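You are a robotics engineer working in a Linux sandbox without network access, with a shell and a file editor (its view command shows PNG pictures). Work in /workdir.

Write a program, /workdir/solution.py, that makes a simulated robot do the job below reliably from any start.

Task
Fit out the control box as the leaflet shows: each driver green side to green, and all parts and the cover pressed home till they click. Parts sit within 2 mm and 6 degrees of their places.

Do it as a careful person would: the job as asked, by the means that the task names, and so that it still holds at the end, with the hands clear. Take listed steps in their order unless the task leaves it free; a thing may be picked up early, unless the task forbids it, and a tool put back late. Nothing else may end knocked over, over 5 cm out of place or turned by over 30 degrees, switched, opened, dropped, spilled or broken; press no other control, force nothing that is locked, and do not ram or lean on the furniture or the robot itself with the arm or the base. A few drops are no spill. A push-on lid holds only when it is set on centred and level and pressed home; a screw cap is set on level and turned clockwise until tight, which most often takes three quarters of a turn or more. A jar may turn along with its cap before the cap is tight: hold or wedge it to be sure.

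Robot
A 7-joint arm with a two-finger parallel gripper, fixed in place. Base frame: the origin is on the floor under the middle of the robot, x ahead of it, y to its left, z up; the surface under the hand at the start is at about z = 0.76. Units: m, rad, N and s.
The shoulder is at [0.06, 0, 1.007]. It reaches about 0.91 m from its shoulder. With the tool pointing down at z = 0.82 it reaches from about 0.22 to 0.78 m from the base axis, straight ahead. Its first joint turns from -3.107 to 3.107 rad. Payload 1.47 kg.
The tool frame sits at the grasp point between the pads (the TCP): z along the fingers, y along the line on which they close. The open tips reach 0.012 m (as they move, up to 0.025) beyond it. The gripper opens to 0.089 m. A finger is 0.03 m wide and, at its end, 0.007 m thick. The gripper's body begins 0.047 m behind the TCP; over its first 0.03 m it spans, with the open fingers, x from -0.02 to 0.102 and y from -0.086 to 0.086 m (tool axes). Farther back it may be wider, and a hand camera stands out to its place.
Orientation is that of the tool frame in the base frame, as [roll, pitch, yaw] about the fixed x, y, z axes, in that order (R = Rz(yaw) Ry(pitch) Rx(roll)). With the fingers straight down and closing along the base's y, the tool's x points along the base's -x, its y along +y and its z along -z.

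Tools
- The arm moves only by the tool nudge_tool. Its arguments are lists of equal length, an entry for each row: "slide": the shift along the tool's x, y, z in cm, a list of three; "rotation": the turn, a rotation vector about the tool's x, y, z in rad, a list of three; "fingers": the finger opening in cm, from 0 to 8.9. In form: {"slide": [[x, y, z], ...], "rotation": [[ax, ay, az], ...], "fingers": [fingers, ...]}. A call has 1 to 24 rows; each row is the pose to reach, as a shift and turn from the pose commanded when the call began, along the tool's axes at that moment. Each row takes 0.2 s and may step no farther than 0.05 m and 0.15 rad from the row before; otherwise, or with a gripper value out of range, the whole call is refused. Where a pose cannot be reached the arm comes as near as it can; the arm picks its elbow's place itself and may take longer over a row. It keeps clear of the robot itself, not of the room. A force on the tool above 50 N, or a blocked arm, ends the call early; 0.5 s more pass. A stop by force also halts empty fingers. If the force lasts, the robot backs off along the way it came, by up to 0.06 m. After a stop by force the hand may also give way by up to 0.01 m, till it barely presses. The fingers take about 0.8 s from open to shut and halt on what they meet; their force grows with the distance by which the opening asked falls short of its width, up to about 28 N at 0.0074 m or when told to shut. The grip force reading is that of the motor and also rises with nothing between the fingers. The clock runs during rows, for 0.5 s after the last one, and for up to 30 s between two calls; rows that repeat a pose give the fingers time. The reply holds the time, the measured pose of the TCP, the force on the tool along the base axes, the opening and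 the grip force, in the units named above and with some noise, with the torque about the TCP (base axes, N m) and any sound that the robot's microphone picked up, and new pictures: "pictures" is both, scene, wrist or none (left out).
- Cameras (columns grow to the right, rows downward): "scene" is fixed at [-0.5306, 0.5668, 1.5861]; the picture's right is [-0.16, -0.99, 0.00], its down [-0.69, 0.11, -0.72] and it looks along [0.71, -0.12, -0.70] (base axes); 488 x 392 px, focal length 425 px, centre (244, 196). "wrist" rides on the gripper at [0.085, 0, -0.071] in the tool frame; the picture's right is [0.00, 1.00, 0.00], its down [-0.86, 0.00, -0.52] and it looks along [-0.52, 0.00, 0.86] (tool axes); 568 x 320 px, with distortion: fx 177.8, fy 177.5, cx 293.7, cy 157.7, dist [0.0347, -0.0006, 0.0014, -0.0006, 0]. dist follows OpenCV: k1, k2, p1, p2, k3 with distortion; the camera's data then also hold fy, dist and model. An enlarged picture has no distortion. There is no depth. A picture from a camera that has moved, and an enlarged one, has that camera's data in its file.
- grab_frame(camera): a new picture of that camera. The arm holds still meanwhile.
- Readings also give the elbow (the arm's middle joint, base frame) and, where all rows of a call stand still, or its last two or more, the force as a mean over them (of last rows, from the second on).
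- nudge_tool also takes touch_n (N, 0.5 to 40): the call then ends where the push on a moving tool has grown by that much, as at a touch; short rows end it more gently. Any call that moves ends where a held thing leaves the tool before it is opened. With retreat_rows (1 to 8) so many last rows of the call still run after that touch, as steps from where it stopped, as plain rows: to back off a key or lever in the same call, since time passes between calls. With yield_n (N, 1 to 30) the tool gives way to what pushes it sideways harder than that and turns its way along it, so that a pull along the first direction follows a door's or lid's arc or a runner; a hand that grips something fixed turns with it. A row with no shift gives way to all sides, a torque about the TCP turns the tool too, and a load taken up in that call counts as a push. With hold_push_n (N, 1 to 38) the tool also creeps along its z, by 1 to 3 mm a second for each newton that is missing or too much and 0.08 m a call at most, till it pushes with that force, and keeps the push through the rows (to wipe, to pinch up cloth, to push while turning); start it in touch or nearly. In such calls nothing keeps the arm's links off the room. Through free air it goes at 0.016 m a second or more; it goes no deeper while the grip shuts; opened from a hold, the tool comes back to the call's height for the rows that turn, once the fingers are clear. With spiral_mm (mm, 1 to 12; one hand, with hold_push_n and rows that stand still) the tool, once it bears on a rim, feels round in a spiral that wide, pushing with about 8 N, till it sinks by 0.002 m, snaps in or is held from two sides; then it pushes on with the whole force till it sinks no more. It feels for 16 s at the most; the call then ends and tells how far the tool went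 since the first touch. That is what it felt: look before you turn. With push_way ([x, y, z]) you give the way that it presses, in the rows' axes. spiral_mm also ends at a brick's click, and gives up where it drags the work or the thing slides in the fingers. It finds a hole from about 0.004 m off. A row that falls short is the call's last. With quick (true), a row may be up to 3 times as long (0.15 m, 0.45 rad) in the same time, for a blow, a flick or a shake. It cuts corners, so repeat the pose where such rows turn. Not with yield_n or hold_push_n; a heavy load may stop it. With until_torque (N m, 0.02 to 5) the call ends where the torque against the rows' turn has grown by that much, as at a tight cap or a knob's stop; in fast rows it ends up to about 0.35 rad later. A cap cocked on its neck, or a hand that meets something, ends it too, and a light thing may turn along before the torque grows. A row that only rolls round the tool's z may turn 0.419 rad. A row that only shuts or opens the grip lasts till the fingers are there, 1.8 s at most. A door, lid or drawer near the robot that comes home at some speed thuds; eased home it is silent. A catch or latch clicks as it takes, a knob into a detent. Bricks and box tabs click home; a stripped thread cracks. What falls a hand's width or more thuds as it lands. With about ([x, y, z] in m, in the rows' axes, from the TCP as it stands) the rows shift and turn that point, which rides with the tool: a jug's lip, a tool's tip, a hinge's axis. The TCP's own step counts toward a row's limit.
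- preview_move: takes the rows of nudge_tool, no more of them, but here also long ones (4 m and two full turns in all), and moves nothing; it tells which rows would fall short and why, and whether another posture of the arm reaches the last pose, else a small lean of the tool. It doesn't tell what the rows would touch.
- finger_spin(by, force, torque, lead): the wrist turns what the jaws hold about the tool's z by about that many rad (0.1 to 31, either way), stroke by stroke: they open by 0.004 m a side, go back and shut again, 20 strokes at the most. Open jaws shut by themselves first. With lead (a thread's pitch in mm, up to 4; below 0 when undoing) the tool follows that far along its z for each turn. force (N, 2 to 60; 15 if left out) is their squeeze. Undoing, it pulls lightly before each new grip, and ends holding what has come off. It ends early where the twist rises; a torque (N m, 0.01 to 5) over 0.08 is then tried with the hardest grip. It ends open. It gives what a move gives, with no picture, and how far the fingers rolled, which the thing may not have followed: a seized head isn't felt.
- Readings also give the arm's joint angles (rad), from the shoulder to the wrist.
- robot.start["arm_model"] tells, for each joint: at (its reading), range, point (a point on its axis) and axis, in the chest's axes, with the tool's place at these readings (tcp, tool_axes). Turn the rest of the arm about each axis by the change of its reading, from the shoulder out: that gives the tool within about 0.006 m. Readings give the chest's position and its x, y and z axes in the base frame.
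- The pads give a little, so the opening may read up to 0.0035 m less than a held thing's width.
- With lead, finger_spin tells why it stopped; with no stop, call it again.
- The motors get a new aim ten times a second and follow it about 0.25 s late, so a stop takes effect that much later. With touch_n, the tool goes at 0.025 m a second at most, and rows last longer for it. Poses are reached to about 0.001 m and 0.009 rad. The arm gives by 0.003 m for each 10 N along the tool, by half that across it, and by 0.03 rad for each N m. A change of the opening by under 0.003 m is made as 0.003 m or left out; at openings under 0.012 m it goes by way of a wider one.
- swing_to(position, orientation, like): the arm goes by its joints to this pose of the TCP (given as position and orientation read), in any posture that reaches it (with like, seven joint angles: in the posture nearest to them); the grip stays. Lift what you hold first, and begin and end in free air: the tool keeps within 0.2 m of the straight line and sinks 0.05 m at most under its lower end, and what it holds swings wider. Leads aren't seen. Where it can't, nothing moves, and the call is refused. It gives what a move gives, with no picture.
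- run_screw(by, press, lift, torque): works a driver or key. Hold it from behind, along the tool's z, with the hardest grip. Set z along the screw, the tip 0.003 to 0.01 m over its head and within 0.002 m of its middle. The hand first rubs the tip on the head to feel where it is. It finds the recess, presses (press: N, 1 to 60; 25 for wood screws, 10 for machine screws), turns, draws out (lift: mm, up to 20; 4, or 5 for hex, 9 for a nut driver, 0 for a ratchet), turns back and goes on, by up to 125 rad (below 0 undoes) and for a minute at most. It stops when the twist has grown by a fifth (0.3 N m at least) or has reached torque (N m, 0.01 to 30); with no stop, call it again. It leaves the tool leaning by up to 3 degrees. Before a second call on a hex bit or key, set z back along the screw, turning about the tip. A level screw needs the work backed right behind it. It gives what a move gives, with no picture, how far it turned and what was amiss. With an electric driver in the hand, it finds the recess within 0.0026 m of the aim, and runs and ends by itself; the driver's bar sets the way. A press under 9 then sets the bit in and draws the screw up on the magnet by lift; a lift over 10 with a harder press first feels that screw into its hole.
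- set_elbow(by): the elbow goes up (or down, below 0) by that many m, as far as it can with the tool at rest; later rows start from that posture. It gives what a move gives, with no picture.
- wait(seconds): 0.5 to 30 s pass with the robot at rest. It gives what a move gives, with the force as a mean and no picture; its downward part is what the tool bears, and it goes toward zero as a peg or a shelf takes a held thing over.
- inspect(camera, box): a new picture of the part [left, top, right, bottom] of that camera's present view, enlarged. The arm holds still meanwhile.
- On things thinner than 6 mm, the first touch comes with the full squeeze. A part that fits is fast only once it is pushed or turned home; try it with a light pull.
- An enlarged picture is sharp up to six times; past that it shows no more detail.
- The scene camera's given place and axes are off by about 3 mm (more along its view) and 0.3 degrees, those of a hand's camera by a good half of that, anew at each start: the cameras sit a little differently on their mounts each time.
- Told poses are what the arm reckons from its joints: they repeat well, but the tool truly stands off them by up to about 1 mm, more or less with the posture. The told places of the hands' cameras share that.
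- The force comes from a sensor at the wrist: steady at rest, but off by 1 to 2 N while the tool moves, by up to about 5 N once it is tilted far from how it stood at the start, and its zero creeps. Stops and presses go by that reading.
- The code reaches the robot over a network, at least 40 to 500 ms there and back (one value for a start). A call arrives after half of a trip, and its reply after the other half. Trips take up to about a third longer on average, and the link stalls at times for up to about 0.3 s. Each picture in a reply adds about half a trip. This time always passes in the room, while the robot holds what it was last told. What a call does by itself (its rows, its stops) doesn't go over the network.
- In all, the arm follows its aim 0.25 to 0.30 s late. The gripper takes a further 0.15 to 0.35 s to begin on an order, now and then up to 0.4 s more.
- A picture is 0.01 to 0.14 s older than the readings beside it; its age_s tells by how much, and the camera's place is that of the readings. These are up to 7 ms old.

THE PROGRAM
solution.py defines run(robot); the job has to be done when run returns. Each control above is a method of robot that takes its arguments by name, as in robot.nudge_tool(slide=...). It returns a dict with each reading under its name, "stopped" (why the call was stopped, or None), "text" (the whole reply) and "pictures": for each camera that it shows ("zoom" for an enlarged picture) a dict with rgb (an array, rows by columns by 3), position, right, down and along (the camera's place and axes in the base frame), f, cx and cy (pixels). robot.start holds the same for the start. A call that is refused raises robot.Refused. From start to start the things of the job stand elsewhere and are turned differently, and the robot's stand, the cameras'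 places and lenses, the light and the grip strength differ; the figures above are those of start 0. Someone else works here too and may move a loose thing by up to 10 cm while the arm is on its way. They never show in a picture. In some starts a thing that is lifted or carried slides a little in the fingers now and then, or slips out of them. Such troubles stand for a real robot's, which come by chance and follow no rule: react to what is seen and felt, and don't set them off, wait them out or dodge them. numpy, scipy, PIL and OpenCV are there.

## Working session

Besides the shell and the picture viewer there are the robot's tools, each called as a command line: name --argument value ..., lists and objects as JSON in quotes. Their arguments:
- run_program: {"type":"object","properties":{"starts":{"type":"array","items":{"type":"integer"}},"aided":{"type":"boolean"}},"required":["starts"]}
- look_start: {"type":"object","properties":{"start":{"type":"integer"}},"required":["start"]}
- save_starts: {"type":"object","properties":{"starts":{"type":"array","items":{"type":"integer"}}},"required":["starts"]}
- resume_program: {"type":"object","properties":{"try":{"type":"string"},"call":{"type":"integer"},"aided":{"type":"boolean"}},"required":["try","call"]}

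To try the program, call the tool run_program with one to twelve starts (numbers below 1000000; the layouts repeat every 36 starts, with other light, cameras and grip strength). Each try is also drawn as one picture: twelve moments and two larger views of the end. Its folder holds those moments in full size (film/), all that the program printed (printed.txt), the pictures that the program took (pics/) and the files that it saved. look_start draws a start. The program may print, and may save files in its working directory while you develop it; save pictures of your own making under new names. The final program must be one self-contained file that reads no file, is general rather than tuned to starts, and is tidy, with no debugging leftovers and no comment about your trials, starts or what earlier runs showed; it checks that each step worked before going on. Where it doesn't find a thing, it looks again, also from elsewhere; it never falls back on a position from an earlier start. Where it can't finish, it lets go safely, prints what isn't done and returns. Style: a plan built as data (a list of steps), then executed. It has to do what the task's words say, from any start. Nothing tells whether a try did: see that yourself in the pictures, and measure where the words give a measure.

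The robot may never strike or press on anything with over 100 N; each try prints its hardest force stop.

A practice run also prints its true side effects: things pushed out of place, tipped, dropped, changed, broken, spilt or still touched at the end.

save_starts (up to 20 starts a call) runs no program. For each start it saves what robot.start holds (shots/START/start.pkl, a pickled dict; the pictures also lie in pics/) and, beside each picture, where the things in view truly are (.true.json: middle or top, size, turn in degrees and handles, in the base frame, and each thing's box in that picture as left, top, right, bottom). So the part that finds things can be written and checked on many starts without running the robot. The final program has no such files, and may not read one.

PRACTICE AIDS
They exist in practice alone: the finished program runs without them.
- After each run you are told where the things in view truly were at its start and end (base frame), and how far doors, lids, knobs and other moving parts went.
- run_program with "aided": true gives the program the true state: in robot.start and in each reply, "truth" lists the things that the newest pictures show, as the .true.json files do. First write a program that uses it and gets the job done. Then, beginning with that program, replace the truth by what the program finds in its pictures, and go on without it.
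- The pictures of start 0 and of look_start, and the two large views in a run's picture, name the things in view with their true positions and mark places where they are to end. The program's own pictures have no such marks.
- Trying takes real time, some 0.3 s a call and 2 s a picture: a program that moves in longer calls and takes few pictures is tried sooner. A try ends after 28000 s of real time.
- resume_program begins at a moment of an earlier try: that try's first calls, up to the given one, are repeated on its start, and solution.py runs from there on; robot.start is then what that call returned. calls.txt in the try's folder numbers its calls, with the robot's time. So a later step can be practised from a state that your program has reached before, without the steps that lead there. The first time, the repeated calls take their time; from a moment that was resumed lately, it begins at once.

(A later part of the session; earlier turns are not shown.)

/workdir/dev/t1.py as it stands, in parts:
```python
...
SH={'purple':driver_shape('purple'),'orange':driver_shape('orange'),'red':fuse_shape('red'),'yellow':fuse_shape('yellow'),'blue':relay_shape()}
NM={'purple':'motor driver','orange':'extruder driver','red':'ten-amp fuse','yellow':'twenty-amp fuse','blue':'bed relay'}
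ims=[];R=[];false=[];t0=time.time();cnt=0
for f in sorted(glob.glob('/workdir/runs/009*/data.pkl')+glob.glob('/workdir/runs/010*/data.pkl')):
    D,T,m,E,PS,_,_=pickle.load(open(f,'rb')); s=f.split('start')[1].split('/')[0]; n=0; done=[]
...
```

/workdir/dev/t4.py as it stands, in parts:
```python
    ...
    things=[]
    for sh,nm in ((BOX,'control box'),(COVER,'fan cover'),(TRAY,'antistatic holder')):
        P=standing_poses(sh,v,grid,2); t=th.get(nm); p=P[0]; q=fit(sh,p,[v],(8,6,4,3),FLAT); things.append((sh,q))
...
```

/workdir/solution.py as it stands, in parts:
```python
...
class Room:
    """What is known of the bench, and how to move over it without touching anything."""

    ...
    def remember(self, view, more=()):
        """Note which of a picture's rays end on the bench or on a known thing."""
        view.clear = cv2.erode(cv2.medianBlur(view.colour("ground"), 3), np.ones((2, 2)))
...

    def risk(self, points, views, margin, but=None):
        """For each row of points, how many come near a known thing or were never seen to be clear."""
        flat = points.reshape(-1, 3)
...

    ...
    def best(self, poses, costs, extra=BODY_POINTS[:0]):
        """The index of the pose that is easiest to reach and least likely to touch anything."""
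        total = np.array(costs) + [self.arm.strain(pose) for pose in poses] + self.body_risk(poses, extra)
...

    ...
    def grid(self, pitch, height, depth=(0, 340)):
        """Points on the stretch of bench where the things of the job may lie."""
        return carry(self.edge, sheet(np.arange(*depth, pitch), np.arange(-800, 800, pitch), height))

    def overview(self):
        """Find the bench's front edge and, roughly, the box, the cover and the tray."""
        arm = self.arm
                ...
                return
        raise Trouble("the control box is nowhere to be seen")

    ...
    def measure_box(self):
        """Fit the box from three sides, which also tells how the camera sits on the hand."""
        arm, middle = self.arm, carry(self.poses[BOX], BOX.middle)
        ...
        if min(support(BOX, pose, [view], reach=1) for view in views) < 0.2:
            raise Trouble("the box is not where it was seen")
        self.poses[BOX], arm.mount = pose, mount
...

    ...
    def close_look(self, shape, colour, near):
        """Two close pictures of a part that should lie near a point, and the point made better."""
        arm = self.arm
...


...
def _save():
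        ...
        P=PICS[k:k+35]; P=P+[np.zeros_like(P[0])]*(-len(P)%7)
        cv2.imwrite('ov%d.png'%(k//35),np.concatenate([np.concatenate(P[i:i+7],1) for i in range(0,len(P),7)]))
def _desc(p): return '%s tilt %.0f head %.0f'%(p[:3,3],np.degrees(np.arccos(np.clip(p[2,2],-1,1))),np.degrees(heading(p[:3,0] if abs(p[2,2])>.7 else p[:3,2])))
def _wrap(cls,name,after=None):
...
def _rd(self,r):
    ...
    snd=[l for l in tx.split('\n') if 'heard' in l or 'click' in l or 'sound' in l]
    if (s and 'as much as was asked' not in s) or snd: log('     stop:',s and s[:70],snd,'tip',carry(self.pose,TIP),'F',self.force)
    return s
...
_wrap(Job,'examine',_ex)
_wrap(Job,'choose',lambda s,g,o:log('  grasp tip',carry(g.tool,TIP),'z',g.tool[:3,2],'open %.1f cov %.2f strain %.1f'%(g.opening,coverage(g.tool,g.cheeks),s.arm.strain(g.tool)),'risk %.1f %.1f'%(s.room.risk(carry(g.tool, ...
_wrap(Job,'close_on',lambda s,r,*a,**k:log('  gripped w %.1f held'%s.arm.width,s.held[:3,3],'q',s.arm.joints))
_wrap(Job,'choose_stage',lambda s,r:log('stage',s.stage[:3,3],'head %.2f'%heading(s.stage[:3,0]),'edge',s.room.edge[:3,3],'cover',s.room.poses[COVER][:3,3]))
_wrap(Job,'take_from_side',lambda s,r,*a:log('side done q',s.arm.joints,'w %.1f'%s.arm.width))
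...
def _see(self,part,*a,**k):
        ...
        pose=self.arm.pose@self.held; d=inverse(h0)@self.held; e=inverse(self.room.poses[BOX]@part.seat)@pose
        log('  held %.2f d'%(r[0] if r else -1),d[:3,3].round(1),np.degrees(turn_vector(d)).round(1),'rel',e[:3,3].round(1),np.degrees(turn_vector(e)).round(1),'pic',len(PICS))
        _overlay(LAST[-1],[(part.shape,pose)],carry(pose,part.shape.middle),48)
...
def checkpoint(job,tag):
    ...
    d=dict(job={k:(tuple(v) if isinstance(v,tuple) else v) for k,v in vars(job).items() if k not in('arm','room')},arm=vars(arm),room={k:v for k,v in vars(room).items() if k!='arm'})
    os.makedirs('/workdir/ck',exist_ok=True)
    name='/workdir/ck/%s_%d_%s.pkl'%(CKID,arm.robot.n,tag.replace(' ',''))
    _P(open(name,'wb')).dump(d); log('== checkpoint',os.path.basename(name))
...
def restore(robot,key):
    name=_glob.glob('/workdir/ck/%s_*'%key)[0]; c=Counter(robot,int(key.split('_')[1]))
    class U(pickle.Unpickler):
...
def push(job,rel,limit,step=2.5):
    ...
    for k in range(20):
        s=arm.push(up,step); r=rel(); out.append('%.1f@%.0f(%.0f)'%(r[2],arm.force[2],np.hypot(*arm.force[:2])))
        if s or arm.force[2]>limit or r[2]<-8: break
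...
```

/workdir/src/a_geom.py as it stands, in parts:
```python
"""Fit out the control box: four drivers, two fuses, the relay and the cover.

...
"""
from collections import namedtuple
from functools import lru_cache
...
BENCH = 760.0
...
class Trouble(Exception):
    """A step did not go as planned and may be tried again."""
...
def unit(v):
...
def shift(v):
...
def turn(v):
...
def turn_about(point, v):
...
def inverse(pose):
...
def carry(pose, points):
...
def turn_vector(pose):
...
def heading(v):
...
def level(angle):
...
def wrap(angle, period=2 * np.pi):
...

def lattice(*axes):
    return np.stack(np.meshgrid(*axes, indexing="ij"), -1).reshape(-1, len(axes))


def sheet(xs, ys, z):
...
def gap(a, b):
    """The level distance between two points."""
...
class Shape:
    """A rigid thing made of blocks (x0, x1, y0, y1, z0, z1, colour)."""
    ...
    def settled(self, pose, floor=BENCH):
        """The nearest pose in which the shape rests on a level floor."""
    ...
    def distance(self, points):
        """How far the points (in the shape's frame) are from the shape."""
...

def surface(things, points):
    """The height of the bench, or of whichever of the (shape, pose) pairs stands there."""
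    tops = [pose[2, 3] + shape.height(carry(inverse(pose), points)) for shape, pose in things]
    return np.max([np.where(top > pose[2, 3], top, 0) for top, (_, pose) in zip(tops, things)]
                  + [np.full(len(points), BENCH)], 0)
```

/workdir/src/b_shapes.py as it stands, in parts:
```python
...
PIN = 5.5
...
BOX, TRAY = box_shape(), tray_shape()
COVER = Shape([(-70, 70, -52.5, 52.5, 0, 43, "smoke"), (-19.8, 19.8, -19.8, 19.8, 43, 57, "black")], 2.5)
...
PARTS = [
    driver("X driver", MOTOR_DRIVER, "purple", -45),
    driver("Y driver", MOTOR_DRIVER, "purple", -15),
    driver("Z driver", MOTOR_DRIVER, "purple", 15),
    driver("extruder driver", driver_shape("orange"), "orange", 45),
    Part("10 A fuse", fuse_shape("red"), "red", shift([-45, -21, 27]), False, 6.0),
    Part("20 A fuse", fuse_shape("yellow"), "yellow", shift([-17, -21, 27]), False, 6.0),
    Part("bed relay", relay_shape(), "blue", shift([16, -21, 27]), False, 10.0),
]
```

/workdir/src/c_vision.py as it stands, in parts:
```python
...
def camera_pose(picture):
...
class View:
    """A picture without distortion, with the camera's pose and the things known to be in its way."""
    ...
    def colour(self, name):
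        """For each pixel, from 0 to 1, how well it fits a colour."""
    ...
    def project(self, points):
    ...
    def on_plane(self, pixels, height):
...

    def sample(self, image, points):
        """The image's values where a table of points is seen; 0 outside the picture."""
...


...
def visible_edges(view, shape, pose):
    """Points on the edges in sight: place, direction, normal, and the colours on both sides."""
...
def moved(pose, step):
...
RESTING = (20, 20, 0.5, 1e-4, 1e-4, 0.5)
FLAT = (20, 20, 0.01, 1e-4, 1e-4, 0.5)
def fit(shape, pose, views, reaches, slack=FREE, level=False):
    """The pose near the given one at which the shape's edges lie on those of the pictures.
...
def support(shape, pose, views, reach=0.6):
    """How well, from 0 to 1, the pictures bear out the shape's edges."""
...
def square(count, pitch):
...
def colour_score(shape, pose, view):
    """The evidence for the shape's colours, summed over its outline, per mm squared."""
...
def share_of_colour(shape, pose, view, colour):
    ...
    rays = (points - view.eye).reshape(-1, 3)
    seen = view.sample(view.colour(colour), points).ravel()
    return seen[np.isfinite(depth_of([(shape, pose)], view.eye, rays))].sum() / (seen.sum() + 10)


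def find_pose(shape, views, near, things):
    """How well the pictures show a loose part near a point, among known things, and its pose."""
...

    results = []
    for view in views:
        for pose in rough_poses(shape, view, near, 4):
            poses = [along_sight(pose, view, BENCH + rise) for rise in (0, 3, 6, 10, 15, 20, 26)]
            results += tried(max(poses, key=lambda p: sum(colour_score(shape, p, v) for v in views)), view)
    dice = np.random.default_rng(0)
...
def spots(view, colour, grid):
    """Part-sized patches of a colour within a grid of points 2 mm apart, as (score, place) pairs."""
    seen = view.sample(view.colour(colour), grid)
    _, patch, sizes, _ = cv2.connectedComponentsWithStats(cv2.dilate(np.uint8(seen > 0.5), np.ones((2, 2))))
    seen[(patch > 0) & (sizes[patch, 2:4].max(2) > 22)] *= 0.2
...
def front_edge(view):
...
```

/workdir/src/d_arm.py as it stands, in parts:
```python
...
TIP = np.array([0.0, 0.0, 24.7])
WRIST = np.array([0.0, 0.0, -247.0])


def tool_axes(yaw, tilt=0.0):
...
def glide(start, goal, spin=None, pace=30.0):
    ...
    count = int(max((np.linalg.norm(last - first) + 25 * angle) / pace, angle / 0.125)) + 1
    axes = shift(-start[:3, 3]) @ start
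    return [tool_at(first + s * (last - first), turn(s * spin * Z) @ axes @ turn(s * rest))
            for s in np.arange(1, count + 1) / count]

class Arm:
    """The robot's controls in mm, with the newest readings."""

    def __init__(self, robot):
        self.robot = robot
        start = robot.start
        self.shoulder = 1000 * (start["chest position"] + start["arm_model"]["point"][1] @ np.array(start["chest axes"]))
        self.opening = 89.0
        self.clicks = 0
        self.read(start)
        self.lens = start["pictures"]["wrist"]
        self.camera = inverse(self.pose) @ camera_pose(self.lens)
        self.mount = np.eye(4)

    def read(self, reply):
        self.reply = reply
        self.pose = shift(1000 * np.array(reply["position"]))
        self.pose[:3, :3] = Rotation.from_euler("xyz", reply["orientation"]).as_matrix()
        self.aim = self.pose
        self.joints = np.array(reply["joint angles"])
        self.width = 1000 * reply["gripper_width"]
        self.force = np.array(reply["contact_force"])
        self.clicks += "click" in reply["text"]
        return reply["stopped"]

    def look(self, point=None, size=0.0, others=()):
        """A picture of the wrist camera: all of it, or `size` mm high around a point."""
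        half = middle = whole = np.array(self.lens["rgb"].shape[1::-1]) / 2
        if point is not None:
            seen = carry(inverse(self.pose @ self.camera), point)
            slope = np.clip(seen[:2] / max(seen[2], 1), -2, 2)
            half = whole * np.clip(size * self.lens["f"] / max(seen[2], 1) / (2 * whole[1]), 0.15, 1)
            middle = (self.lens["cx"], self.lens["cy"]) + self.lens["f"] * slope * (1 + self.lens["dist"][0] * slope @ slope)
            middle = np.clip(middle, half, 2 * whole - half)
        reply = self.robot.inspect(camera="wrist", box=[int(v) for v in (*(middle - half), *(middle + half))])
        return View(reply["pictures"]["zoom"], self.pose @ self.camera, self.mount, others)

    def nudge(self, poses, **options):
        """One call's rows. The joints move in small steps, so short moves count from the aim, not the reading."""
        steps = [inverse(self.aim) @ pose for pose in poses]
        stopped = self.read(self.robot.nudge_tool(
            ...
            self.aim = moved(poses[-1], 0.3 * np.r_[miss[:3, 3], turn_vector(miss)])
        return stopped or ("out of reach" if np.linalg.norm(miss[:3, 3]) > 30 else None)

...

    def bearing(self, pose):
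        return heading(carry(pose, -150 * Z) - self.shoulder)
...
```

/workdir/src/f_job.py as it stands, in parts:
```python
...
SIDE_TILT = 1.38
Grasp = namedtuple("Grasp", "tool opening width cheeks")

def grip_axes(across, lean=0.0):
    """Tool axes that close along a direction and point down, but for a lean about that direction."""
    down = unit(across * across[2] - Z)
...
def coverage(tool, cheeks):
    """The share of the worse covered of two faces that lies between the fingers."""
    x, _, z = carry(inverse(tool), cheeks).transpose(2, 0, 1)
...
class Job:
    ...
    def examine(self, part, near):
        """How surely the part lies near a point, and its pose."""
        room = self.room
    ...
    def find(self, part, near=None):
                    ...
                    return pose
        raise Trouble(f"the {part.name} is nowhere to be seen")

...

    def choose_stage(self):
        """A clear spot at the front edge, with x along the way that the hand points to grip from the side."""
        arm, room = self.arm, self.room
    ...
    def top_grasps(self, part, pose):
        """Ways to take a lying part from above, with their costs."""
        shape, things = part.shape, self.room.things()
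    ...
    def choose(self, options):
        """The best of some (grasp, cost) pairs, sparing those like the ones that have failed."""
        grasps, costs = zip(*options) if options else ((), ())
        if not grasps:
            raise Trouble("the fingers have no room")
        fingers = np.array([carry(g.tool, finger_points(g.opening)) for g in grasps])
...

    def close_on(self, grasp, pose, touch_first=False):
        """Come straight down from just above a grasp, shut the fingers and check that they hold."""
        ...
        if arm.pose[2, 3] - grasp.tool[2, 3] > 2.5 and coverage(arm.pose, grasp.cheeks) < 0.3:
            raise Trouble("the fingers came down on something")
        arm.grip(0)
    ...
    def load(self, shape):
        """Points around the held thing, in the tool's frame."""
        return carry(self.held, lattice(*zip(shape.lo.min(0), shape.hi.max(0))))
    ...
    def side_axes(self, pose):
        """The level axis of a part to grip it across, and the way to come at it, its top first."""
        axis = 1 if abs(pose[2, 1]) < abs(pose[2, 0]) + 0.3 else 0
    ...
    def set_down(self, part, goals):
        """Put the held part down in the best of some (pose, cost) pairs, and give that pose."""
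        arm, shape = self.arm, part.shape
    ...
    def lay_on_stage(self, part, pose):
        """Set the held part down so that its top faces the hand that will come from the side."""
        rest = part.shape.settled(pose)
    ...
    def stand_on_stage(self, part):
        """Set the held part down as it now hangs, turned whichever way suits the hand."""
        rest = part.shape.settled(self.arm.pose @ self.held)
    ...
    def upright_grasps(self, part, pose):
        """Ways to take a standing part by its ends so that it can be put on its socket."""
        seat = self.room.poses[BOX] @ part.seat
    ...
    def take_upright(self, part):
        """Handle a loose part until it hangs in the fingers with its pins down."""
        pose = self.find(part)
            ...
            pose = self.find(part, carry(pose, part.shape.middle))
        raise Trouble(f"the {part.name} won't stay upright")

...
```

```bash
cd /workdir; mkdir -p old; cp -r src old/src_ctx3a; python3 - <<'EOF'
p='src/d_arm.py'; s=open(p).read()
a=s.index('class Arm:'); b=s.index('    def bearing(self, pose):')
s=s[:a]+'''class Arm:
    """The robot's controls in mm, with the newest readings."""

    def __init__(self, robot):
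        self.robot = robot
        start = robot.start
        self.shoulder = 1000 * (start["chest position"] + start["arm_model"]["point"][1] @ np.array(start["chest axes"]))
        self.opening = 89.0
        self.clicks = 0
        self.read(start)
        self.lens = start["pictures"]["wrist"]
        self.camera = inverse(self.pose) @ camera_pose(self.lens)
        self.mount = np.eye(4)

    def read(self, reply):
        self.pose = shift(1000 * np.array(reply["position"]))
        self.pose[:3, :3] = Rotation.from_euler("xyz", reply["orientation"]).as_matrix()
        self.aim = self.pose
        self.tip = carry(self.pose, TIP)
        self.joints = np.array(reply["joint angles"])
        self.width = 1000 * reply["gripper_width"]
        self.force = np.array(reply["contact_force"])
        self.clicks += bool(re.search("heard:.*(snap|click)", reply["text"]))
        return reply["stopped"]

    def look(self, point=None, size=0.0, others=()):
        """A picture of the wrist camera: all of it, or `size` mm high around a point."""
        half = middle = whole = np.array(self.lens["rgb"].shape[1::-1]) / 2
        if point is not None:
            seen = carry(inverse(self.pose @ self.camera), point)
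            slope = np.clip(seen[:2] / max(seen[2], 1), -2, 2)
            bulge = 1 + self.lens["dist"][0] * slope @ slope
            half = whole * np.clip(size * self.lens["f"] / max(seen[2], 1) / (2 * whole[1]), 0.15, 1)
            middle = np.clip((self.lens["cx"], self.lens["cy"]) + self.lens["f"] * bulge * slope, half, 2 * whole - half)
        reply = self.robot.inspect(camera="wrist", box=[int(v) for v in (*(middle - half), *(middle + half))])
        return View(reply["pictures"]["zoom"], self.pose @ self.camera, self.mount, others)

    def nudge(self, poses, **options):
        """One call's rows; tells whether a touch that was asked for ended it."""
        steps = [inverse(self.aim) @ pose for pose in poses]
        stopped = self.read(self.robot.nudge_tool(
            slide=[(s[:3, 3] / 10).tolist() for s in steps], rotation=[turn_vector(s).tolist() for s in steps],
            fingers=[self.opening / 10] * len(steps), **options))
        miss = inverse(poses[-1]) @ self.pose
        if stopped and not (options and "force" in stopped):
            raise Trouble(stopped.split(";")[0])
        if not stopped and np.linalg.norm(miss[:3, 3]) > 40:
            raise Trouble("the arm fell short")
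        # The joints move in small steps, so after a short move the aim is a better guide than the reading.
        if not stopped and np.linalg.norm(miss[:3, 3]) < 1.2 and np.linalg.norm(steps[-1][:3, 3]) < 40:
            self.aim = moved(poses[-1], 0.3 * np.r_[miss[:3, 3], turn_vector(miss)])
        return bool(stopped)

    def follow(self, poses, **options):
        poses = list(poses) + poses[-1:] * 2
        while poses:
            count = 16 if len(poses) > 20 else 20
            if self.nudge(glide(self.aim, poses[0], pace=45)[:4] + poses[1:count], **options):
                return True
            poses = poses[count:]
        return False

    def move(self, goal, pace=30.0):
        self.follow(glide(self.aim, goal, pace=pace))

    def rise(self, by):
        self.move(shift(by * Z) @ self.aim, pace=15)

    def rise_to(self, height):
        if self.tip[2] < BENCH + height:
            self.move(shift(Z * (BENCH + height - self.tip[2])) @ self.aim)

    def lift_elbow(self):
        self.read(self.robot.set_elbow(by=0.2))

    def grip(self, opening):
        self.opening = opening
        self.follow([self.aim] * 2)

    def feel(self, goal, force=3.0):
        """Go straight to the goal, slower toward the end; tells whether a touch came first."""
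        length = np.linalg.norm(goal[:3, 3] - self.aim[:3, 3])
        near = shift(unit(self.aim[:3, 3] - goal[:3, 3]) * min(length, 7)) @ goal
        return self.follow(glide(self.aim, near, pace=3.5) + glide(near, goal, pace=1.2), touch_n=force)

    def bear_down(self, upright, zero):
        """Push a little harder, keeping the tool as it stood and side forces off the work."""
        lever, force = self.tip - self.shoulder, self.force - zero
        inward = unit(lever * [1, 1, 0]) * lever[2] / gap(self.tip, self.shoulder) * (force[2] > 2)
        righting = turn_about(carry(self.aim, TIP), 0.5 * turn_vector(upright @ inverse(self.pose)))
        goal = shift((2.5 if force[2] < 38 else 1.2) * (inward - Z) + 0.15 * force * [1, 1, 0]) @ righting @ self.aim
        self.follow([goal])
        self.aim = goal

    def press(self, limit, travel, balk=None):
        """Press down from a touch till it clicks, then ease off. Tells whether it did, and how far the tool sank.

        It also ends at the force `limit`, after `travel` mm, or at the force `balk` if nothing gives.
        """
        upright, zero, clicks = self.pose, self.force * [1, 1, 0], self.clicks
        self.bear_down(upright, zero)
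        top = self.tip[2]
        for _ in range(40):
            sunk = top - self.tip[2]
            if self.clicks > clicks or np.linalg.norm(self.force) > limit or sunk > travel:
                break
            if balk and self.force[2] > balk and sunk < 0.55:
                break
            self.bear_down(upright, zero)
        sunk = top - self.tip[2]
        self.move(self.pose, pace=10)
        return self.clicks > clicks, sunk

'''+s[b:]
open(p,'w').write(s)
p='src/a_geom.py'; s=open(p).read()
s=s.replace('from collections import namedtuple','import re\nfrom collections import namedtuple')
s=s.replace('''def lattice(*axes):''','''def axes_of(pose):
    return shift(-pose[:3, 3]) @ pose


def lattice(*axes):''')
s=s.replace('\n\n\n\n\ndef surface','\n\n\ndef surface')
open(p,'w').write(s)
EOF
cat > src/e_room.py <<'EOF'


# ---------------------------------------------------------------- the bench and what is on it

class Room:
    """What is known of the bench, and how to move over it without touching anything."""

    def __init__(self, arm):
        self.arm = arm
        self.edge = None
        self.poses = {}
        self.fitted = []
        self.views = []
        self.details = []
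        self.emptied = []
        self.doubted = []

    def parts(self):
        """The parts in the box, as (shape, pose) pairs."""
        return [(part.shape, self.poses[BOX] @ part.seat) for part in self.fitted]

    def things(self):
        return [*self.poses.items(), *self.parts()]

    def remember(self, view, more=()):
        """Note which of a picture's rays end on the bench or on a known thing."""
        view.clear = cv2.erode(cv2.medianBlur(view.colour("ground"), 3), np.ones((2, 2)))
        for shape, pose in [*self.things(), *more]:
            if shape is not TRAY:
                view.clear = np.maximum(view.clear, view.outline(shape, pose))
        return view

    def risk(self, points, views, margin):
        """For each row of points, how many come near a known thing or were never seen to be clear."""
        flat = points.reshape(-1, 3)
        near = np.zeros(len(flat))
        for shape, pose in self.things():
            local = carry(inverse(pose), flat)
            close = np.linalg.norm(local - shape.middle, axis=1) < shape.radius + margin
            near[close] = np.maximum(near[close], np.clip(1.5 - 1.5 * shape.distance(local[close]) / margin, 0, 2))
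        height = np.maximum(points[..., 2:] - BENCH - margin, 0)
        clear = (self.depth(points) < 12) | (height[..., 0] > 290)
        for view, share in product(views, (0, 0.5, 1)):
            column = points * [1, 1, 0] + Z * (BENCH + share * height)
            clear = np.maximum(clear, view.sample(view.clear, column))
        return (2 * near.reshape(clear.shape) + np.clip(1.6 - 2 * clear, 0, 1)).sum(1)

    def depth(self, points):
        """How far the points lie behind the bench's front edge."""
        return carry(inverse(self.edge), points)[..., 0]

    def body_risk(self, poses, extra=NOTHING):
        points = np.r_[BODY_POINTS, extra]
        return self.risk(np.array([carry(pose, points) for pose in poses]), self.views, 8)

    def best(self, poses, costs, extra=NOTHING):
        """The index of the pose that is easiest to reach and least likely to touch anything."""
        strains = np.array([self.arm.strain(pose) for pose in poses])
        if strains.min() > 100:
            raise Trouble("out of reach")
        return (costs + np.where(strains > 100, np.inf, strains) + self.body_risk(poses, extra)).argmin()

    def route(self, goal, height, back, early):
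        """Up to a height, across and down; `back` toward the robot, with this share of the turn made first."""
        arm, spin = self.arm, self.arm.spin_to(goal)
        up, over = (shift(Z * max(0, BENCH + height - carry(p, TIP)[2])) @ p for p in (arm.aim, goal))
        blend = [up] + glide(up, over, spin)
        middle = (carry(up, TIP) + carry(over, TIP)) / 2 - back * self.edge[:3, 0]
        via = tool_at(middle, axes_of(blend[int(early * (len(blend) - 1))]))
        first = wrap(heading(via[:3, 1]) - heading(up[:3, 1]) - early * spin) + early * spin
        return glide(arm.aim, up) + glide(up, via, first) + glide(via, over, spin - first) + glide(over, goal)

    def travel(self, goal, load=NOTHING):
        """Go to the goal by the lowest way that is clear; a load stays over the bench."""
        arm = self.arm
        extra = np.r_[lattice([-16, 16], np.array([-1, 1]) * (arm.width / 2 + 10), [TIP[2] + 6]), load]
        hang = carry(goal, TIP)[2] - carry(goal, extra)[:, 2].min()
        heights = (20, 45, 75, 130, 320) if gap(arm.tip, carry(goal, TIP)) < 70 else (70, 130, 320)
        ways = product(heights, (0,) if len(load) else (0, 120), (0.5, 0, 1))
        least, chosen = np.inf, None
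        for cost, (height, back, early) in sorted((0.01 * w[0] + 0.02 * w[1] + 0.3 * (w[2] != 0.5), w) for w in ways):
            if cost < least - 0.2:
                route = self.route(goal, height + hang, back, early)
                cost += self.body_risk(route, extra).sum() + max(0, max(map(arm.strain, route)) - 12 - arm.strain(goal))
                least, chosen = min((least, chosen), (cost, route), key=lambda pair: pair[0])
        arm.follow(chosen)

    def stand_over(self, point, offsets, yaw=None, spins=(0, -0.5, 0.5, -1, 1, -1.5, 1.5, -2, 2), tilt=0.0, unlike=None):
        """Go to where a point lies at one of some offsets in the tool's frame, to see it unlike from another eye."""
        bearing = heading(point - self.arm.shoulder)
        yaw = bearing if yaw is None else yaw
        poses, costs = [], []
        for offset, spin, lean, rise in product(offsets, spins, (0, 0.15, 0.3, 0.45, 0.6), (0, 40)):
            axes = turn(-lean * level(bearing + np.pi / 2)) @ tool_axes(yaw + spin, tilt)
            poses.append(tool_at(point, axes, offset + Z * rise))
            costs.append(abs(spin) + 2 * lean + rise / 20)
            if unlike is not None:
                apart = np.linalg.norm(unit(carry(poses[-1], CAMERA) - point) - unit(unlike - point))
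                costs[-1] += 20 * max(0.5 - apart, 0)
        self.travel(poses[self.best(poses, costs, finger_points(self.arm.width)[::4])])

    def grid(self, pitch, height, depth=(0, 340)):
        """Points on the stretch of bench where the things of the job may lie."""
        return carry(self.edge, sheet(np.arange(*depth, pitch), np.arange(-800, 800, pitch), height))

    # ------------------------------------------------------------ the big things

    def overview(self):
        """Find the bench's front edge and, roughly, the box, the cover and the tray."""
        arm = self.arm
        for bearing in (0, 0.6, -0.6):
            arm.rise_to(400)
            goal = tool_at(590 * level(bearing) + Z * (BENCH + 520), tool_axes(bearing, 0.4), CAMERA)
            arm.follow(glide(arm.aim, goal, arm.spin_to(goal)))
            arm.lift_elbow()
            view = arm.look()
            self.edge, contrast = front_edge(view)
            for shape in (BOX, COVER, TRAY):
                pose = standing_poses(shape, view, self.grid(4, 0, (40, 330)), 1)[0]
                self.poses[shape] = fit(shape, pose, [view], (8, 6, 4, 3), FLAT)
            if contrast > 0.1 and support(BOX, self.poses[BOX], [view], 3) > 0.1:
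                self.views = [self.remember(view)]
                return
        raise Trouble("the control box is nowhere to be seen")

    def measure_box(self):
        """Fit the box from three sides, which also tells how the camera sits on the hand."""
        arm, middle = self.arm, carry(self.poses[BOX], BOX.middle)
        views = []
        for spin, tilt in ((0.9, 0), (0, 0.3), (-0.9, 0)):
            self.stand_over(middle, [(35, 0, 115)], heading(middle) + spin, (0, -0.3, 0.3, -0.6, 0.6), tilt)
            views.append(arm.look(middle, 165))
            self.views.append(self.remember(arm.look()))
        pose, mount = calibrate(BOX, self.poses[BOX], views)
        if min(support(BOX, pose, [view], 1) for view in views) < 0.2:
            raise Trouble("the box is not where it was seen")
        self.poses[BOX], arm.mount = pose, mount
        for view in self.views + self.details:
            view.pose = view.told @ mount
        trays = [fit(TRAY, self.poses[TRAY] @ turn(flip * Z), self.details, (5, 3, 2, 1.5), FLAT) for flip in (0, np.pi)]
        self.poses[TRAY] = max(trays, key=lambda tray: support(TRAY, tray, self.details, 1.5))

    def locate(self, shape):
        """Find the box or the cover anew, since somebody may have moved it."""
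        arm, near = self.arm, self.poses[shape][:3, 3]
        self.stand_over(near, [(45, 0, 250)])
        view = arm.look(near, 380)
        poses = [self.poses[shape]] + standing_poses(shape, view, near + square(64, 4), 2)
        poses = [fit(shape, pose, [view], (6, 4, 3, 2), FLAT) for pose in poses]
        pose = max(poses, key=lambda p: colour_score(shape, p, view))
        middle, views = carry(pose, shape.middle), []
        self.poses[shape] = pose
        for offset in ((70, 0, 130), (0, 30, 140)):
            self.stand_over(middle, [offset])
            views.append(arm.look(middle, 200))
        self.poses[shape] = fit(shape, pose, views, (4, 3, 2, 1.5, 1), FLAT)
        if support(shape, self.poses[shape], views, 1.5) < 0.15:
            self.overview()
            raise Trouble("the box or its cover is not where it was seen")
        return self.poses[shape]

    # ------------------------------------------------------------ the loose parts

    def scan(self, spot):
        """Two pictures from above that show the bench from front to back around a spot."""
        self.stand_over(spot, [(-20, 0, 345)], heading(self.edge[:3, 0]), (0,), 0.2)
        self.keep(self.arm.look())
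        return [self.arm.look(spot + way * self.edge[:3, 0], 230, self.parts()) for way in (-85, 85)]

    def keep(self, view):
        """Add a wide picture to the first few and the last few."""
        self.views = self.views[:6] + self.views[6:][-3:] + [self.remember(view)]

    def survey(self, stations=(-60, 230)):
        """Scan the bench at stations along its edge, counted from the box."""
        along = carry(inverse(self.edge), self.poses[BOX][:3, 3])[1]
        self.emptied = []
        self.details = [view for station in stations for view in self.scan(carry(self.edge, [170, along + station, 0]))]

    def patches(self, colour, views, grid):
        """Patches of a colour as (score, place) pairs, with less weight on those that proved to be something else."""
        found = []
        for view in views:
            for score, place in spots(view, colour, grid):
                rise = surface(self.things(), place[None])[0] + 8 - place[2]
                place = place + (view.eye - place) * rise / (view.eye[2] - place[2])
                found.append((score * 0.25 ** sum(gap(place, other) < 22 for other in self.doubted), place))
        return found

    def sightings(self, colour, near=None):
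        """Where a colour shows, the likeliest first: in the survey, or else in a new scan around a point."""
        if near is None:
            found = [spot for spot in self.patches(colour, self.details, self.grid(2, 8))
                     if all(gap(spot[1], other) > 16 for other in self.emptied)]
        else:
            spot = near * [1, 1, 0] + Z * BENCH
            found = self.patches(colour, self.scan(spot), spot + 8 * Z + square(160, 2))
            found = [(score / (50 + gap(place, near)), place) for score, place in found]
        places = []
        for _, place in sorted(found, key=lambda spot: -spot[0]):
            if all(gap(place, other) > 16 for other in places):
                places.append(place)
        return places

    def close_look(self, colour, near):
        """Two close pictures of a part that should lie near a point, and the point made better."""
        arm = self.arm
        doubts = sum(gap(near, other) < 22 for other in self.doubted)
        self.stand_over(near, [(60, 0, 100)], heading(near - arm.shoulder) + 1.3 * np.sin(2 * doubts))
        self.keep(arm.look())
        found = self.patches(colour, [arm.look(near, 120, self.parts())], near + square(50, 2))
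        if not found:
            return None, near
        near = max(found, key=lambda spot: spot[0] / (15 + gap(spot[1], near)))[1]
        first = arm.look(near, 80, self.parts())
        offsets = [(-10, 30, 100), (-10, -30, 100), (45, 85, 95), (45, -85, 95)]
        self.stand_over(near, offsets, heading(arm.pose[:3, 0]), (0, -0.4, 0.4), unlike=first.eye)
        return [first, arm.look(near, 80, self.parts())], near
EOF
cat > src/f_hand.py <<'EOF'


# ---------------------------------------------------------------- handling

SIDE_TILT = 1.38
Grasp = namedtuple("Grasp", "tool opening width cheeks")


def grip_axes(across, lean=0.0):
    """Tool axes that close along a direction and point down, but for a lean about that direction."""
    down = unit(across * across[2] - Z)
    axes = np.eye(4)
    axes[:3, :3] = np.array([np.cross(across, down), across, down]).T
    return axes @ turn(-lean * Y)


def side_pose(corner, yaw):
    """The hand on its side, with the lower corner of the fingertips at a point."""
    return tool_at(corner, tool_axes(yaw, SIDE_TILT), TIP - 15 * X)


def coverage(tool, cheeks):
    """The share of the worse covered of two faces that lies between the fingers."""
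    x, _, z = carry(inverse(tool), cheeks).transpose(2, 0, 1)
    return (np.clip(15 - np.abs(x), 0, 1) * np.clip(TIP[2] - z, 0, 1)).mean(1).min()


class Hand:
    """Finding loose parts, gripping them, turning them upright and setting them down."""

    def __init__(self, arm, room):
        self.arm, self.room = arm, room
        self.stage = None
        self.grasp = None
        self.held = None
        self.start_afresh()

    def start_afresh(self):
        """Forget the part that was handled last."""
        self.last_seen = None
        self.fresh = []
        self.failed = []
        self.room.doubted = []

    # ------------------------------------------------------------ finding

    def examine(self, part, near, expected):
        """How surely the part lies near a point, and its pose."""
        room = self.room
        views, near = room.close_look(part.colour, near)
        if not views:
            return 0, None
        score, pose = find_pose(part.shape, views, near, room.things(), expected)
        self.fresh = [room.remember(view, [(part.shape, pose)]) for view in views]
        if any(np.linalg.norm(pose[:3, 3] - seat[:3, 3]) < 8 for _, seat in room.parts()):
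            return 0, None
        return score * (0.4 + 0.6 * max(share_of_colour(part.shape, pose, v, part.colour) for v in views)), pose

    def places(self, colour):
        """Places to look for a part: where it was, around there, and then all over the bench."""
        room = self.room
        if self.last_seen is None:
            self.last_seen = next(iter(room.sightings(colour)), None)
        if self.last_seen is not None:
            yield self.last_seen
            yield from room.sightings(colour, self.last_seen)[:2]
        yield from room.sightings(colour)[:1]
        for stations in ((-60, 230), (-460, -220, 60, 320)):
            room.survey(stations)
            yield from room.sightings(colour)[:3]

    def find(self, part, expected=None):
        """The pose of a loose part."""
        for place in self.places(part.colour):
            score, pose = self.examine(part, place, expected)
            self.room.emptied.append(place)
            if score > 0.28:
                self.last_seen = carry(pose, part.shape.middle)
                return pose
            if pose is not None:
                self.room.doubted.append(carry(pose, part.shape.middle))
        raise Trouble(f"the {part.name} is nowhere to be seen")

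    # ------------------------------------------------------------ gripping

    def choose(self, options):
        """The best of some (grasp, cost) pairs, sparing those like the ones that have failed."""
        if not options:
            raise Trouble("the fingers have no room")
        grasps, costs = zip(*options)
        fingers = np.array([carry(g.tool, finger_points(g.opening)) for g in grasps])
        costs = costs + 0.6 * self.room.risk(fingers, self.fresh or self.room.views, 1.5)
        for tool in self.failed:
            costs += [4 * np.exp(-(gap(g.tool[:3, 3], tool[:3, 3]) / 6) ** 2) for g in grasps]
        return grasps[self.room.best([g.tool for g in grasps], costs)]

    def close_on(self, grasp, pose, overshoot=0.0):
        """Come straight down from just above a grasp and shut the fingers."""
        arm = self.arm
        arm.grip(grasp.opening)
        if arm.feel(shift(-overshoot * Z) @ grasp.tool):
            arm.rise(0.3)
        self.failed.append(grasp.tool)
        if arm.pose[2, 3] - grasp.tool[2, 3] > 2.5 and coverage(arm.pose, grasp.cheeks) < 0.3:
            raise Trouble("the fingers came down on something")
        self.grasp = grasp
        arm.grip(0)
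        self.check_hold()
        self.held = inverse(arm.pose) @ pose
        self.held[1, 3] -= carry(inverse(arm.pose), grasp.cheeks)[..., 1].mean()
        self.failed.pop()

    def check_hold(self):
        if abs(self.arm.width - self.grasp.width + 0.5) > 2:
            raise Trouble("the fingers don't hold it as they should")

    def load(self, shape):
        """Points around the held thing, in the tool's frame."""
        return carry(self.held, lattice(*zip(shape.lo.min(0), shape.hi.max(0))))

    def take_from_above(self, options, pose, overshoot=0.0):
        grasp = self.choose(list(options))
        self.room.travel(shift(32 * Z) @ grasp.tool)
        self.close_on(grasp, pose, overshoot)

    def top_grasps(self, part, pose):
        """Ways to take a lying part from above, with their costs."""
        shape, things = part.shape, self.room.things()
        for axis, sign, margin in product(range(3), (1, -1), (5, 2.5)):
            across, cheeks = sign * pose[:3, axis], carry(pose, shape.cheeks(axis))
            if abs(across[2]) > 0.65:
                continue
            if abs(across[2]) < 0.04:
                across = unit(across * [1, 1, 0])
            width = np.ptp(shape.corners[:, axis])
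            opening, middle = width + 2 * margin, cheeks.mean((0, 1))
            tips = lattice(np.linspace(-16, 16, 9), np.linspace(-1, 1, 9) * (opening / 2 + 8), [TIP[2]])
            spare = np.clip(0.15 * (middle[2] - shape.lowest(pose)), 0.6, 2)
            down = grip_axes(across)[:3, 2]
            for lean, slide in product(np.arange(-4, 5) * 0.15, (0, -4, 4, -8, 8, -12, 12, -16, 16)):
                axes = grip_axes(across, lean)
                tool = tool_at(middle + slide * unit(axes[:3, 0] * [1, 1, 0]), axes)
                points = carry(tool, tips)
                tool = shift(down * ((points[:, 2] - surface(things, points)).min() - spare) / -down[2]) @ tool
                covered = coverage(tool, cheeks)
                if covered > 0.25:
                    cost = (1, 0, 3)[axis] + 3 * abs(lean) + 6 * (1 - covered) + (5 - margin) / 2 + abs(slide) / 12
                    yield Grasp(tool, opening, width, cheeks), cost

    def seat_cost(self, tool):
        """The cost of working at a socket so: the camera should have the box in view, the fingers room."""
        room = self.room
        box, fingers = room.poses[BOX], carry(tool, finger_points(20))
        outward = np.clip(carry(inverse(box), tool[:3, 3])[0] / 15, -3, 3) * (tool[:3, 0] @ box[:3, 0])
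        return outward + sum(20 * (shape.distance(carry(inverse(pose), fingers)).min() < 3) for shape, pose in room.parts())

    def upright_grasps(self, part, pose):
        """Ways to take a standing part by its ends so that it can be put on its socket."""
        seat = self.room.poses[BOX] @ part.seat
        cheeks, width = carry(pose, part.shape.cheeks(1)), np.ptp(part.shape.corners[:, 1])
        for sign, lean in product((1, -1), (0, -0.08, 0.08)):
            grip = tool_at(Z * (0.8 + 15 * abs(lean)), grip_axes(sign * Y, lean))
            cost = self.arm.strain(seat @ grip) + self.room.body_risk([seat @ grip])[0] + self.seat_cost(seat @ grip)
            yield Grasp(pose @ grip, width + 10, width, cheeks), cost + 20 * abs(lean)

    # ------------------------------------------------------------ turning upright

    def choose_stage(self):
        """A clear spot at the front edge, with x along the way that the hand points to grip from the side."""
        arm, room = self.arm, self.room
        stages, poses, costs = [], [], []
        for along, depth, slant in product(range(-700, 700, 20), (50, 62), np.arange(-0.9, 1, 0.15)):
            stage = room.edge @ shift([depth, along, 0]) @ turn(slant * Z)
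            spot, yaw = stage[:3, 3], heading(stage[:3, 0])
            across, reach = abs(wrap(yaw - heading(spot - arm.shoulder))), gap(spot, arm.shoulder)
            if across > 1 and 430 < reach < 715:
                stages.append(stage)
                poses.append(side_pose(spot, yaw))
                costs.append(2 * abs(across - 1.15) + 2 * abs(slant) + reach / 300 + (62 - depth) / 30)
        ring = np.array([radius * level(a) for radius in (20, 38) for a in np.arange(16) * np.pi / 8])
        behind = lattice([45, 80, 115, 150], [-80, -40, 0, 40, 80], [30])
        around = np.array([carry(stage, np.r_[ring + 8 * Z, behind]) for stage in stages])
        self.stage = stages[room.best(poses, costs + room.risk(around, room.views, 14))]

    def side_axes(self, pose):
        """The level axis of a part to grip it across, and the way to come at it, its top first."""
        axis = 1 if abs(pose[2, 1]) < abs(pose[2, 0]) + 0.3 else 0
        way = unit(np.cross(pose[:3, axis], Z))
        return axis, way * (-1 if way @ (pose[:3, 2] - 0.3 * self.stage[:3, 0]) > 0 else 1)

    def on_stage(self, pose):
        axis, way = self.side_axes(pose)
        return gap(pose[:3, 3], self.stage[:3, 3]) < 22 and way @ self.stage[:3, 0] > 0.96 and abs(pose[2, axis]) < 0.12

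    def take_from_side(self, part, pose):
        """Grip a part on the stage with the hand on its side, and bring the hand upright."""
        arm, shape = self.arm, part.shape
        axis, way = self.side_axes(pose)
        cheeks, width = carry(pose, shape.cheeks(axis)), np.ptp(shape.corners[:, axis])
        corner = pose[:3, 3] + 10 * way
        if abs(pose[2, 2]) < 0.7:
            # Where the plane through the part at the height of its bite meets the bench.
            corner = carry(pose, part.bite * Z)
            corner += way * (way @ pose[:3, 2]) * pose[2, 2] * (corner[2] - BENCH)
        corner[2] = BENCH + 0.6
        grasp = Grasp(side_pose(corner, heading(way)), width + 12, width, cheeks)
        self.room.travel(tool_at(corner + 55 * Z, tool_axes(heading(way))))
        arm.move(shift(32 * Z) @ grasp.tool)
        self.close_on(grasp, pose, 2.5)
        self.straighten()
        self.check_hold()

    def straighten(self):
        """Bring the fingers to point down, rising as they turn."""
        arm = self.arm
        arm.rise(27)
        arm.move(tool_at(arm.tip + 25 * Z, tool_axes(heading(arm.pose[:3, 1]) + np.pi / 2)))
        arm.lift_elbow()

    def set_down(self, part, goals):
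        """Put the held part down in the best of some (pose, cost) pairs, and give that pose."""
        arm, shape = self.arm, part.shape
        poses, costs, tools = [], [], []
        for (goal, cost), rock in product(goals, np.arange(-3, 4) * 0.07):
            pose = turn_about(goal[:3, 3], rock * (goal @ inverse(self.held))[:3, 1]) @ goal
            tool = pose @ inverse(self.held)
            fingers = carry(tool, finger_points(arm.width))[:, 2].min()
            tools.append(shift(Z * (BENCH - min(fingers, shape.lowest(pose)))) @ tool)
            poses.append(goal)
            costs.append(cost + 10 * abs(rock) + 0.8 * max(shape.lowest(pose) - fingers + 1, 0))
        best = self.room.best(tools, costs)
        self.room.travel(shift(16 * Z) @ tools[best], self.load(shape))
        arm.feel(shift(-3 * Z) @ tools[best])
        self.let_go()
        self.last_seen = carry(poses[best], shape.middle)
        return poses[best]

    def let_go(self):
        self.arm.grip(self.grasp.width + 9)
        self.held = None
        self.arm.rise(35)

    def lay_on_stage(self, part, pose):
        """Set the held part down so that its top faces the hand that will come from the side."""
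        rest = part.shape.settled(pose)
        rest = shift((self.stage[:3, 3] - rest[:3, 3]) * [1, 1, 0]) @ rest
        swing = heading(self.stage[:3, 0]) - heading(self.side_axes(rest)[1])
        return self.set_down(part, [(turn_about(rest[:3, 3], swing * Z) @ rest, 0)])

    def stand_on_stage(self, part):
        """Set the held part down as it now hangs, turned whichever way suits the hand."""
        rest = part.shape.settled(self.arm.pose @ self.held)
        rest = shift((self.stage[:3, 3] + 10 * self.room.edge[:3, 0] - rest[:3, 3]) * [1, 1, 0]) @ rest
        return self.set_down(part, [(turn_about(rest[:3, 3], swing * Z) @ rest, abs(swing))
                                    for swing in np.arange(-4, 5) * 0.4])

    def take_upright(self, part, pose):
        """Handle a loose part until it hangs in the fingers with its pins down."""
        for _ in range(7):
            if pose[2, 2] > 0.97:
                self.take_from_above(self.upright_grasps(part, pose), pose)
                return
            if self.on_stage(pose):
                self.take_from_side(part, pose)
                if not part.keyed and self.held[2, 2] < -0.9 and abs(self.held[1, 1]) > 0.9:
                    return
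                expected = self.stand_on_stage(part)
            else:
                thin = np.ptp(carry(pose, part.shape.corners)[:, 2]) < 8
                self.take_from_above(self.top_grasps(part, pose), pose, 2.5 * thin)
                expected = self.lay_on_stage(part, pose)
            pose = self.find(part, expected)
        raise Trouble(f"the {part.name} won't stay upright")

    def see_held(self, shape):
        """Measure where a part sits in the fingers, in which it may have slid; gives the camera's place."""
        arm = self.arm
        pose = arm.pose @ self.held
        view = arm.look(carry(pose, shape.middle), 52, [(fingers_shape(self.grasp.width), arm.pose)])
        results = []
        for slide, rock in product((0, -1.5, 1.5, 3, 5, 7, 9), (0, -0.12, 0.12)):
            start = shift(-slide * Z) @ pose @ turn(rock * Y)
            found = fit(shape, start, [view], (2.5, 1.8, 1.2, 0.8, 0.5), (1.5, 1, 1.5, 0.02, 0.1, 0.02))
            results.append((support(shape, found, [view]) - 0.03 * bool(slide or rock) - 0.004 * slide, found))
        self.held = inverse(arm.pose) @ max(results, key=lambda result: result[0])[1]
        return view.eye

    # ------------------------------------------------------------ after a mishap

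    def put_aside(self):
        """Lower whatever is in the fingers onto a clear spot: a part onto the stage, the cover where it stood."""
        arm = self.arm
        arm.rise(15)
        if COVER in self.room.poses:
            goal = tool_at(self.stage[:3, 3] + 10 * self.room.edge[:3, 0], axes_of(arm.pose))
        else:
            goal = self.grasp.tool
        self.room.travel(shift(35 * Z) @ goal, lattice([-20, 20], [-20, 20], [TIP[2] + (20 if COVER in self.room.poses else 50)]))
        arm.feel(shift(-2 * Z) @ goal)

    def recover(self):
        """Get the hand upright, empty and clear, and note where a held thing was left."""
        arm = self.arm
        if arm.pose[2, 2] > -0.75:
            self.straighten()
        if self.held is not None:
            if arm.width > 1.5:
                self.put_aside()
            self.last_seen, self.held = arm.tip * [1, 1, 0] + Z * (BENCH + 8), None
        arm.grip(max(arm.width + 9, 30) if arm.opening == 0 else arm.opening)
        arm.rise(40)
EOF
git rm -q --cached src/f_job.py 2>/dev/null; rm src/f_job.py
cat > src/g_job.py <<'EOF'


# ---------------------------------------------------------------- the job

class Job:
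    """The steps that the plan is made of."""

    def __init__(self, robot):
        self.arm = Arm(robot)
        self.room = Room(self.arm)
        self.hand = Hand(self.arm, self.room)

    def look_round(self):
        self.arm.grip(32)
        self.room.overview()
        self.room.survey()
        self.room.measure_box()
        self.hand.choose_stage()

    def draw_box_near(self):
        """If a socket is too far to be reached from straight above, slide the box a little by its nearest one."""
        arm, room, hand = self.arm, self.room, self.hand
        box = room.poses[BOX]
        farthest = max((carry(box, part.seat[:3, 3]) for part in PARTS), key=lambda seat: gap(seat, arm.shoulder))
        short = gap(farthest, arm.shoulder) - 690
        if short < 8 or self.drawn:
            return
        grasps = []
        for part, sign in product(PARTS[:4], (1, -1)):
            seat = box @ part.seat
            cheeks = carry(seat, [lattice([-8, 0, 8], [side * 12.55], [-5, -1]) for side in (-1, 1)])
            grasps.append((Grasp(seat @ tool_at(-6 * Z, grip_axes(sign * Y)), 32, 25.1, cheeks), abs(part.seat[0, 3]) / 30))
        hand.take_from_above(grasps, box)
        pull, hand.held, self.drawn = shift(min(short, 40) * unit((arm.shoulder - farthest) * [1, 1, 0])), None, True
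        arm.follow(glide(arm.aim, pull @ arm.aim, pace=3), touch_n=15)
        hand.let_go()
        room.poses[BOX] = pull @ box
        room.locate(BOX)
        room.survey()

    # ------------------------------------------------------------ the parts

    def box_view(self, shape, point):
        """A picture of the box around a point of it, past the fingers and what they hold."""
        arm, hand = self.arm, self.hand
        others = [(fingers_shape(hand.grasp.width), arm.pose), (shape, arm.pose @ hand.held)] + self.room.parts()
        return arm.look(carry(self.room.poses[BOX], point), 115, others)

    def see_box(self, views):
        """Measure the box with the hand turned as it will work, so that the camera's errors cancel."""
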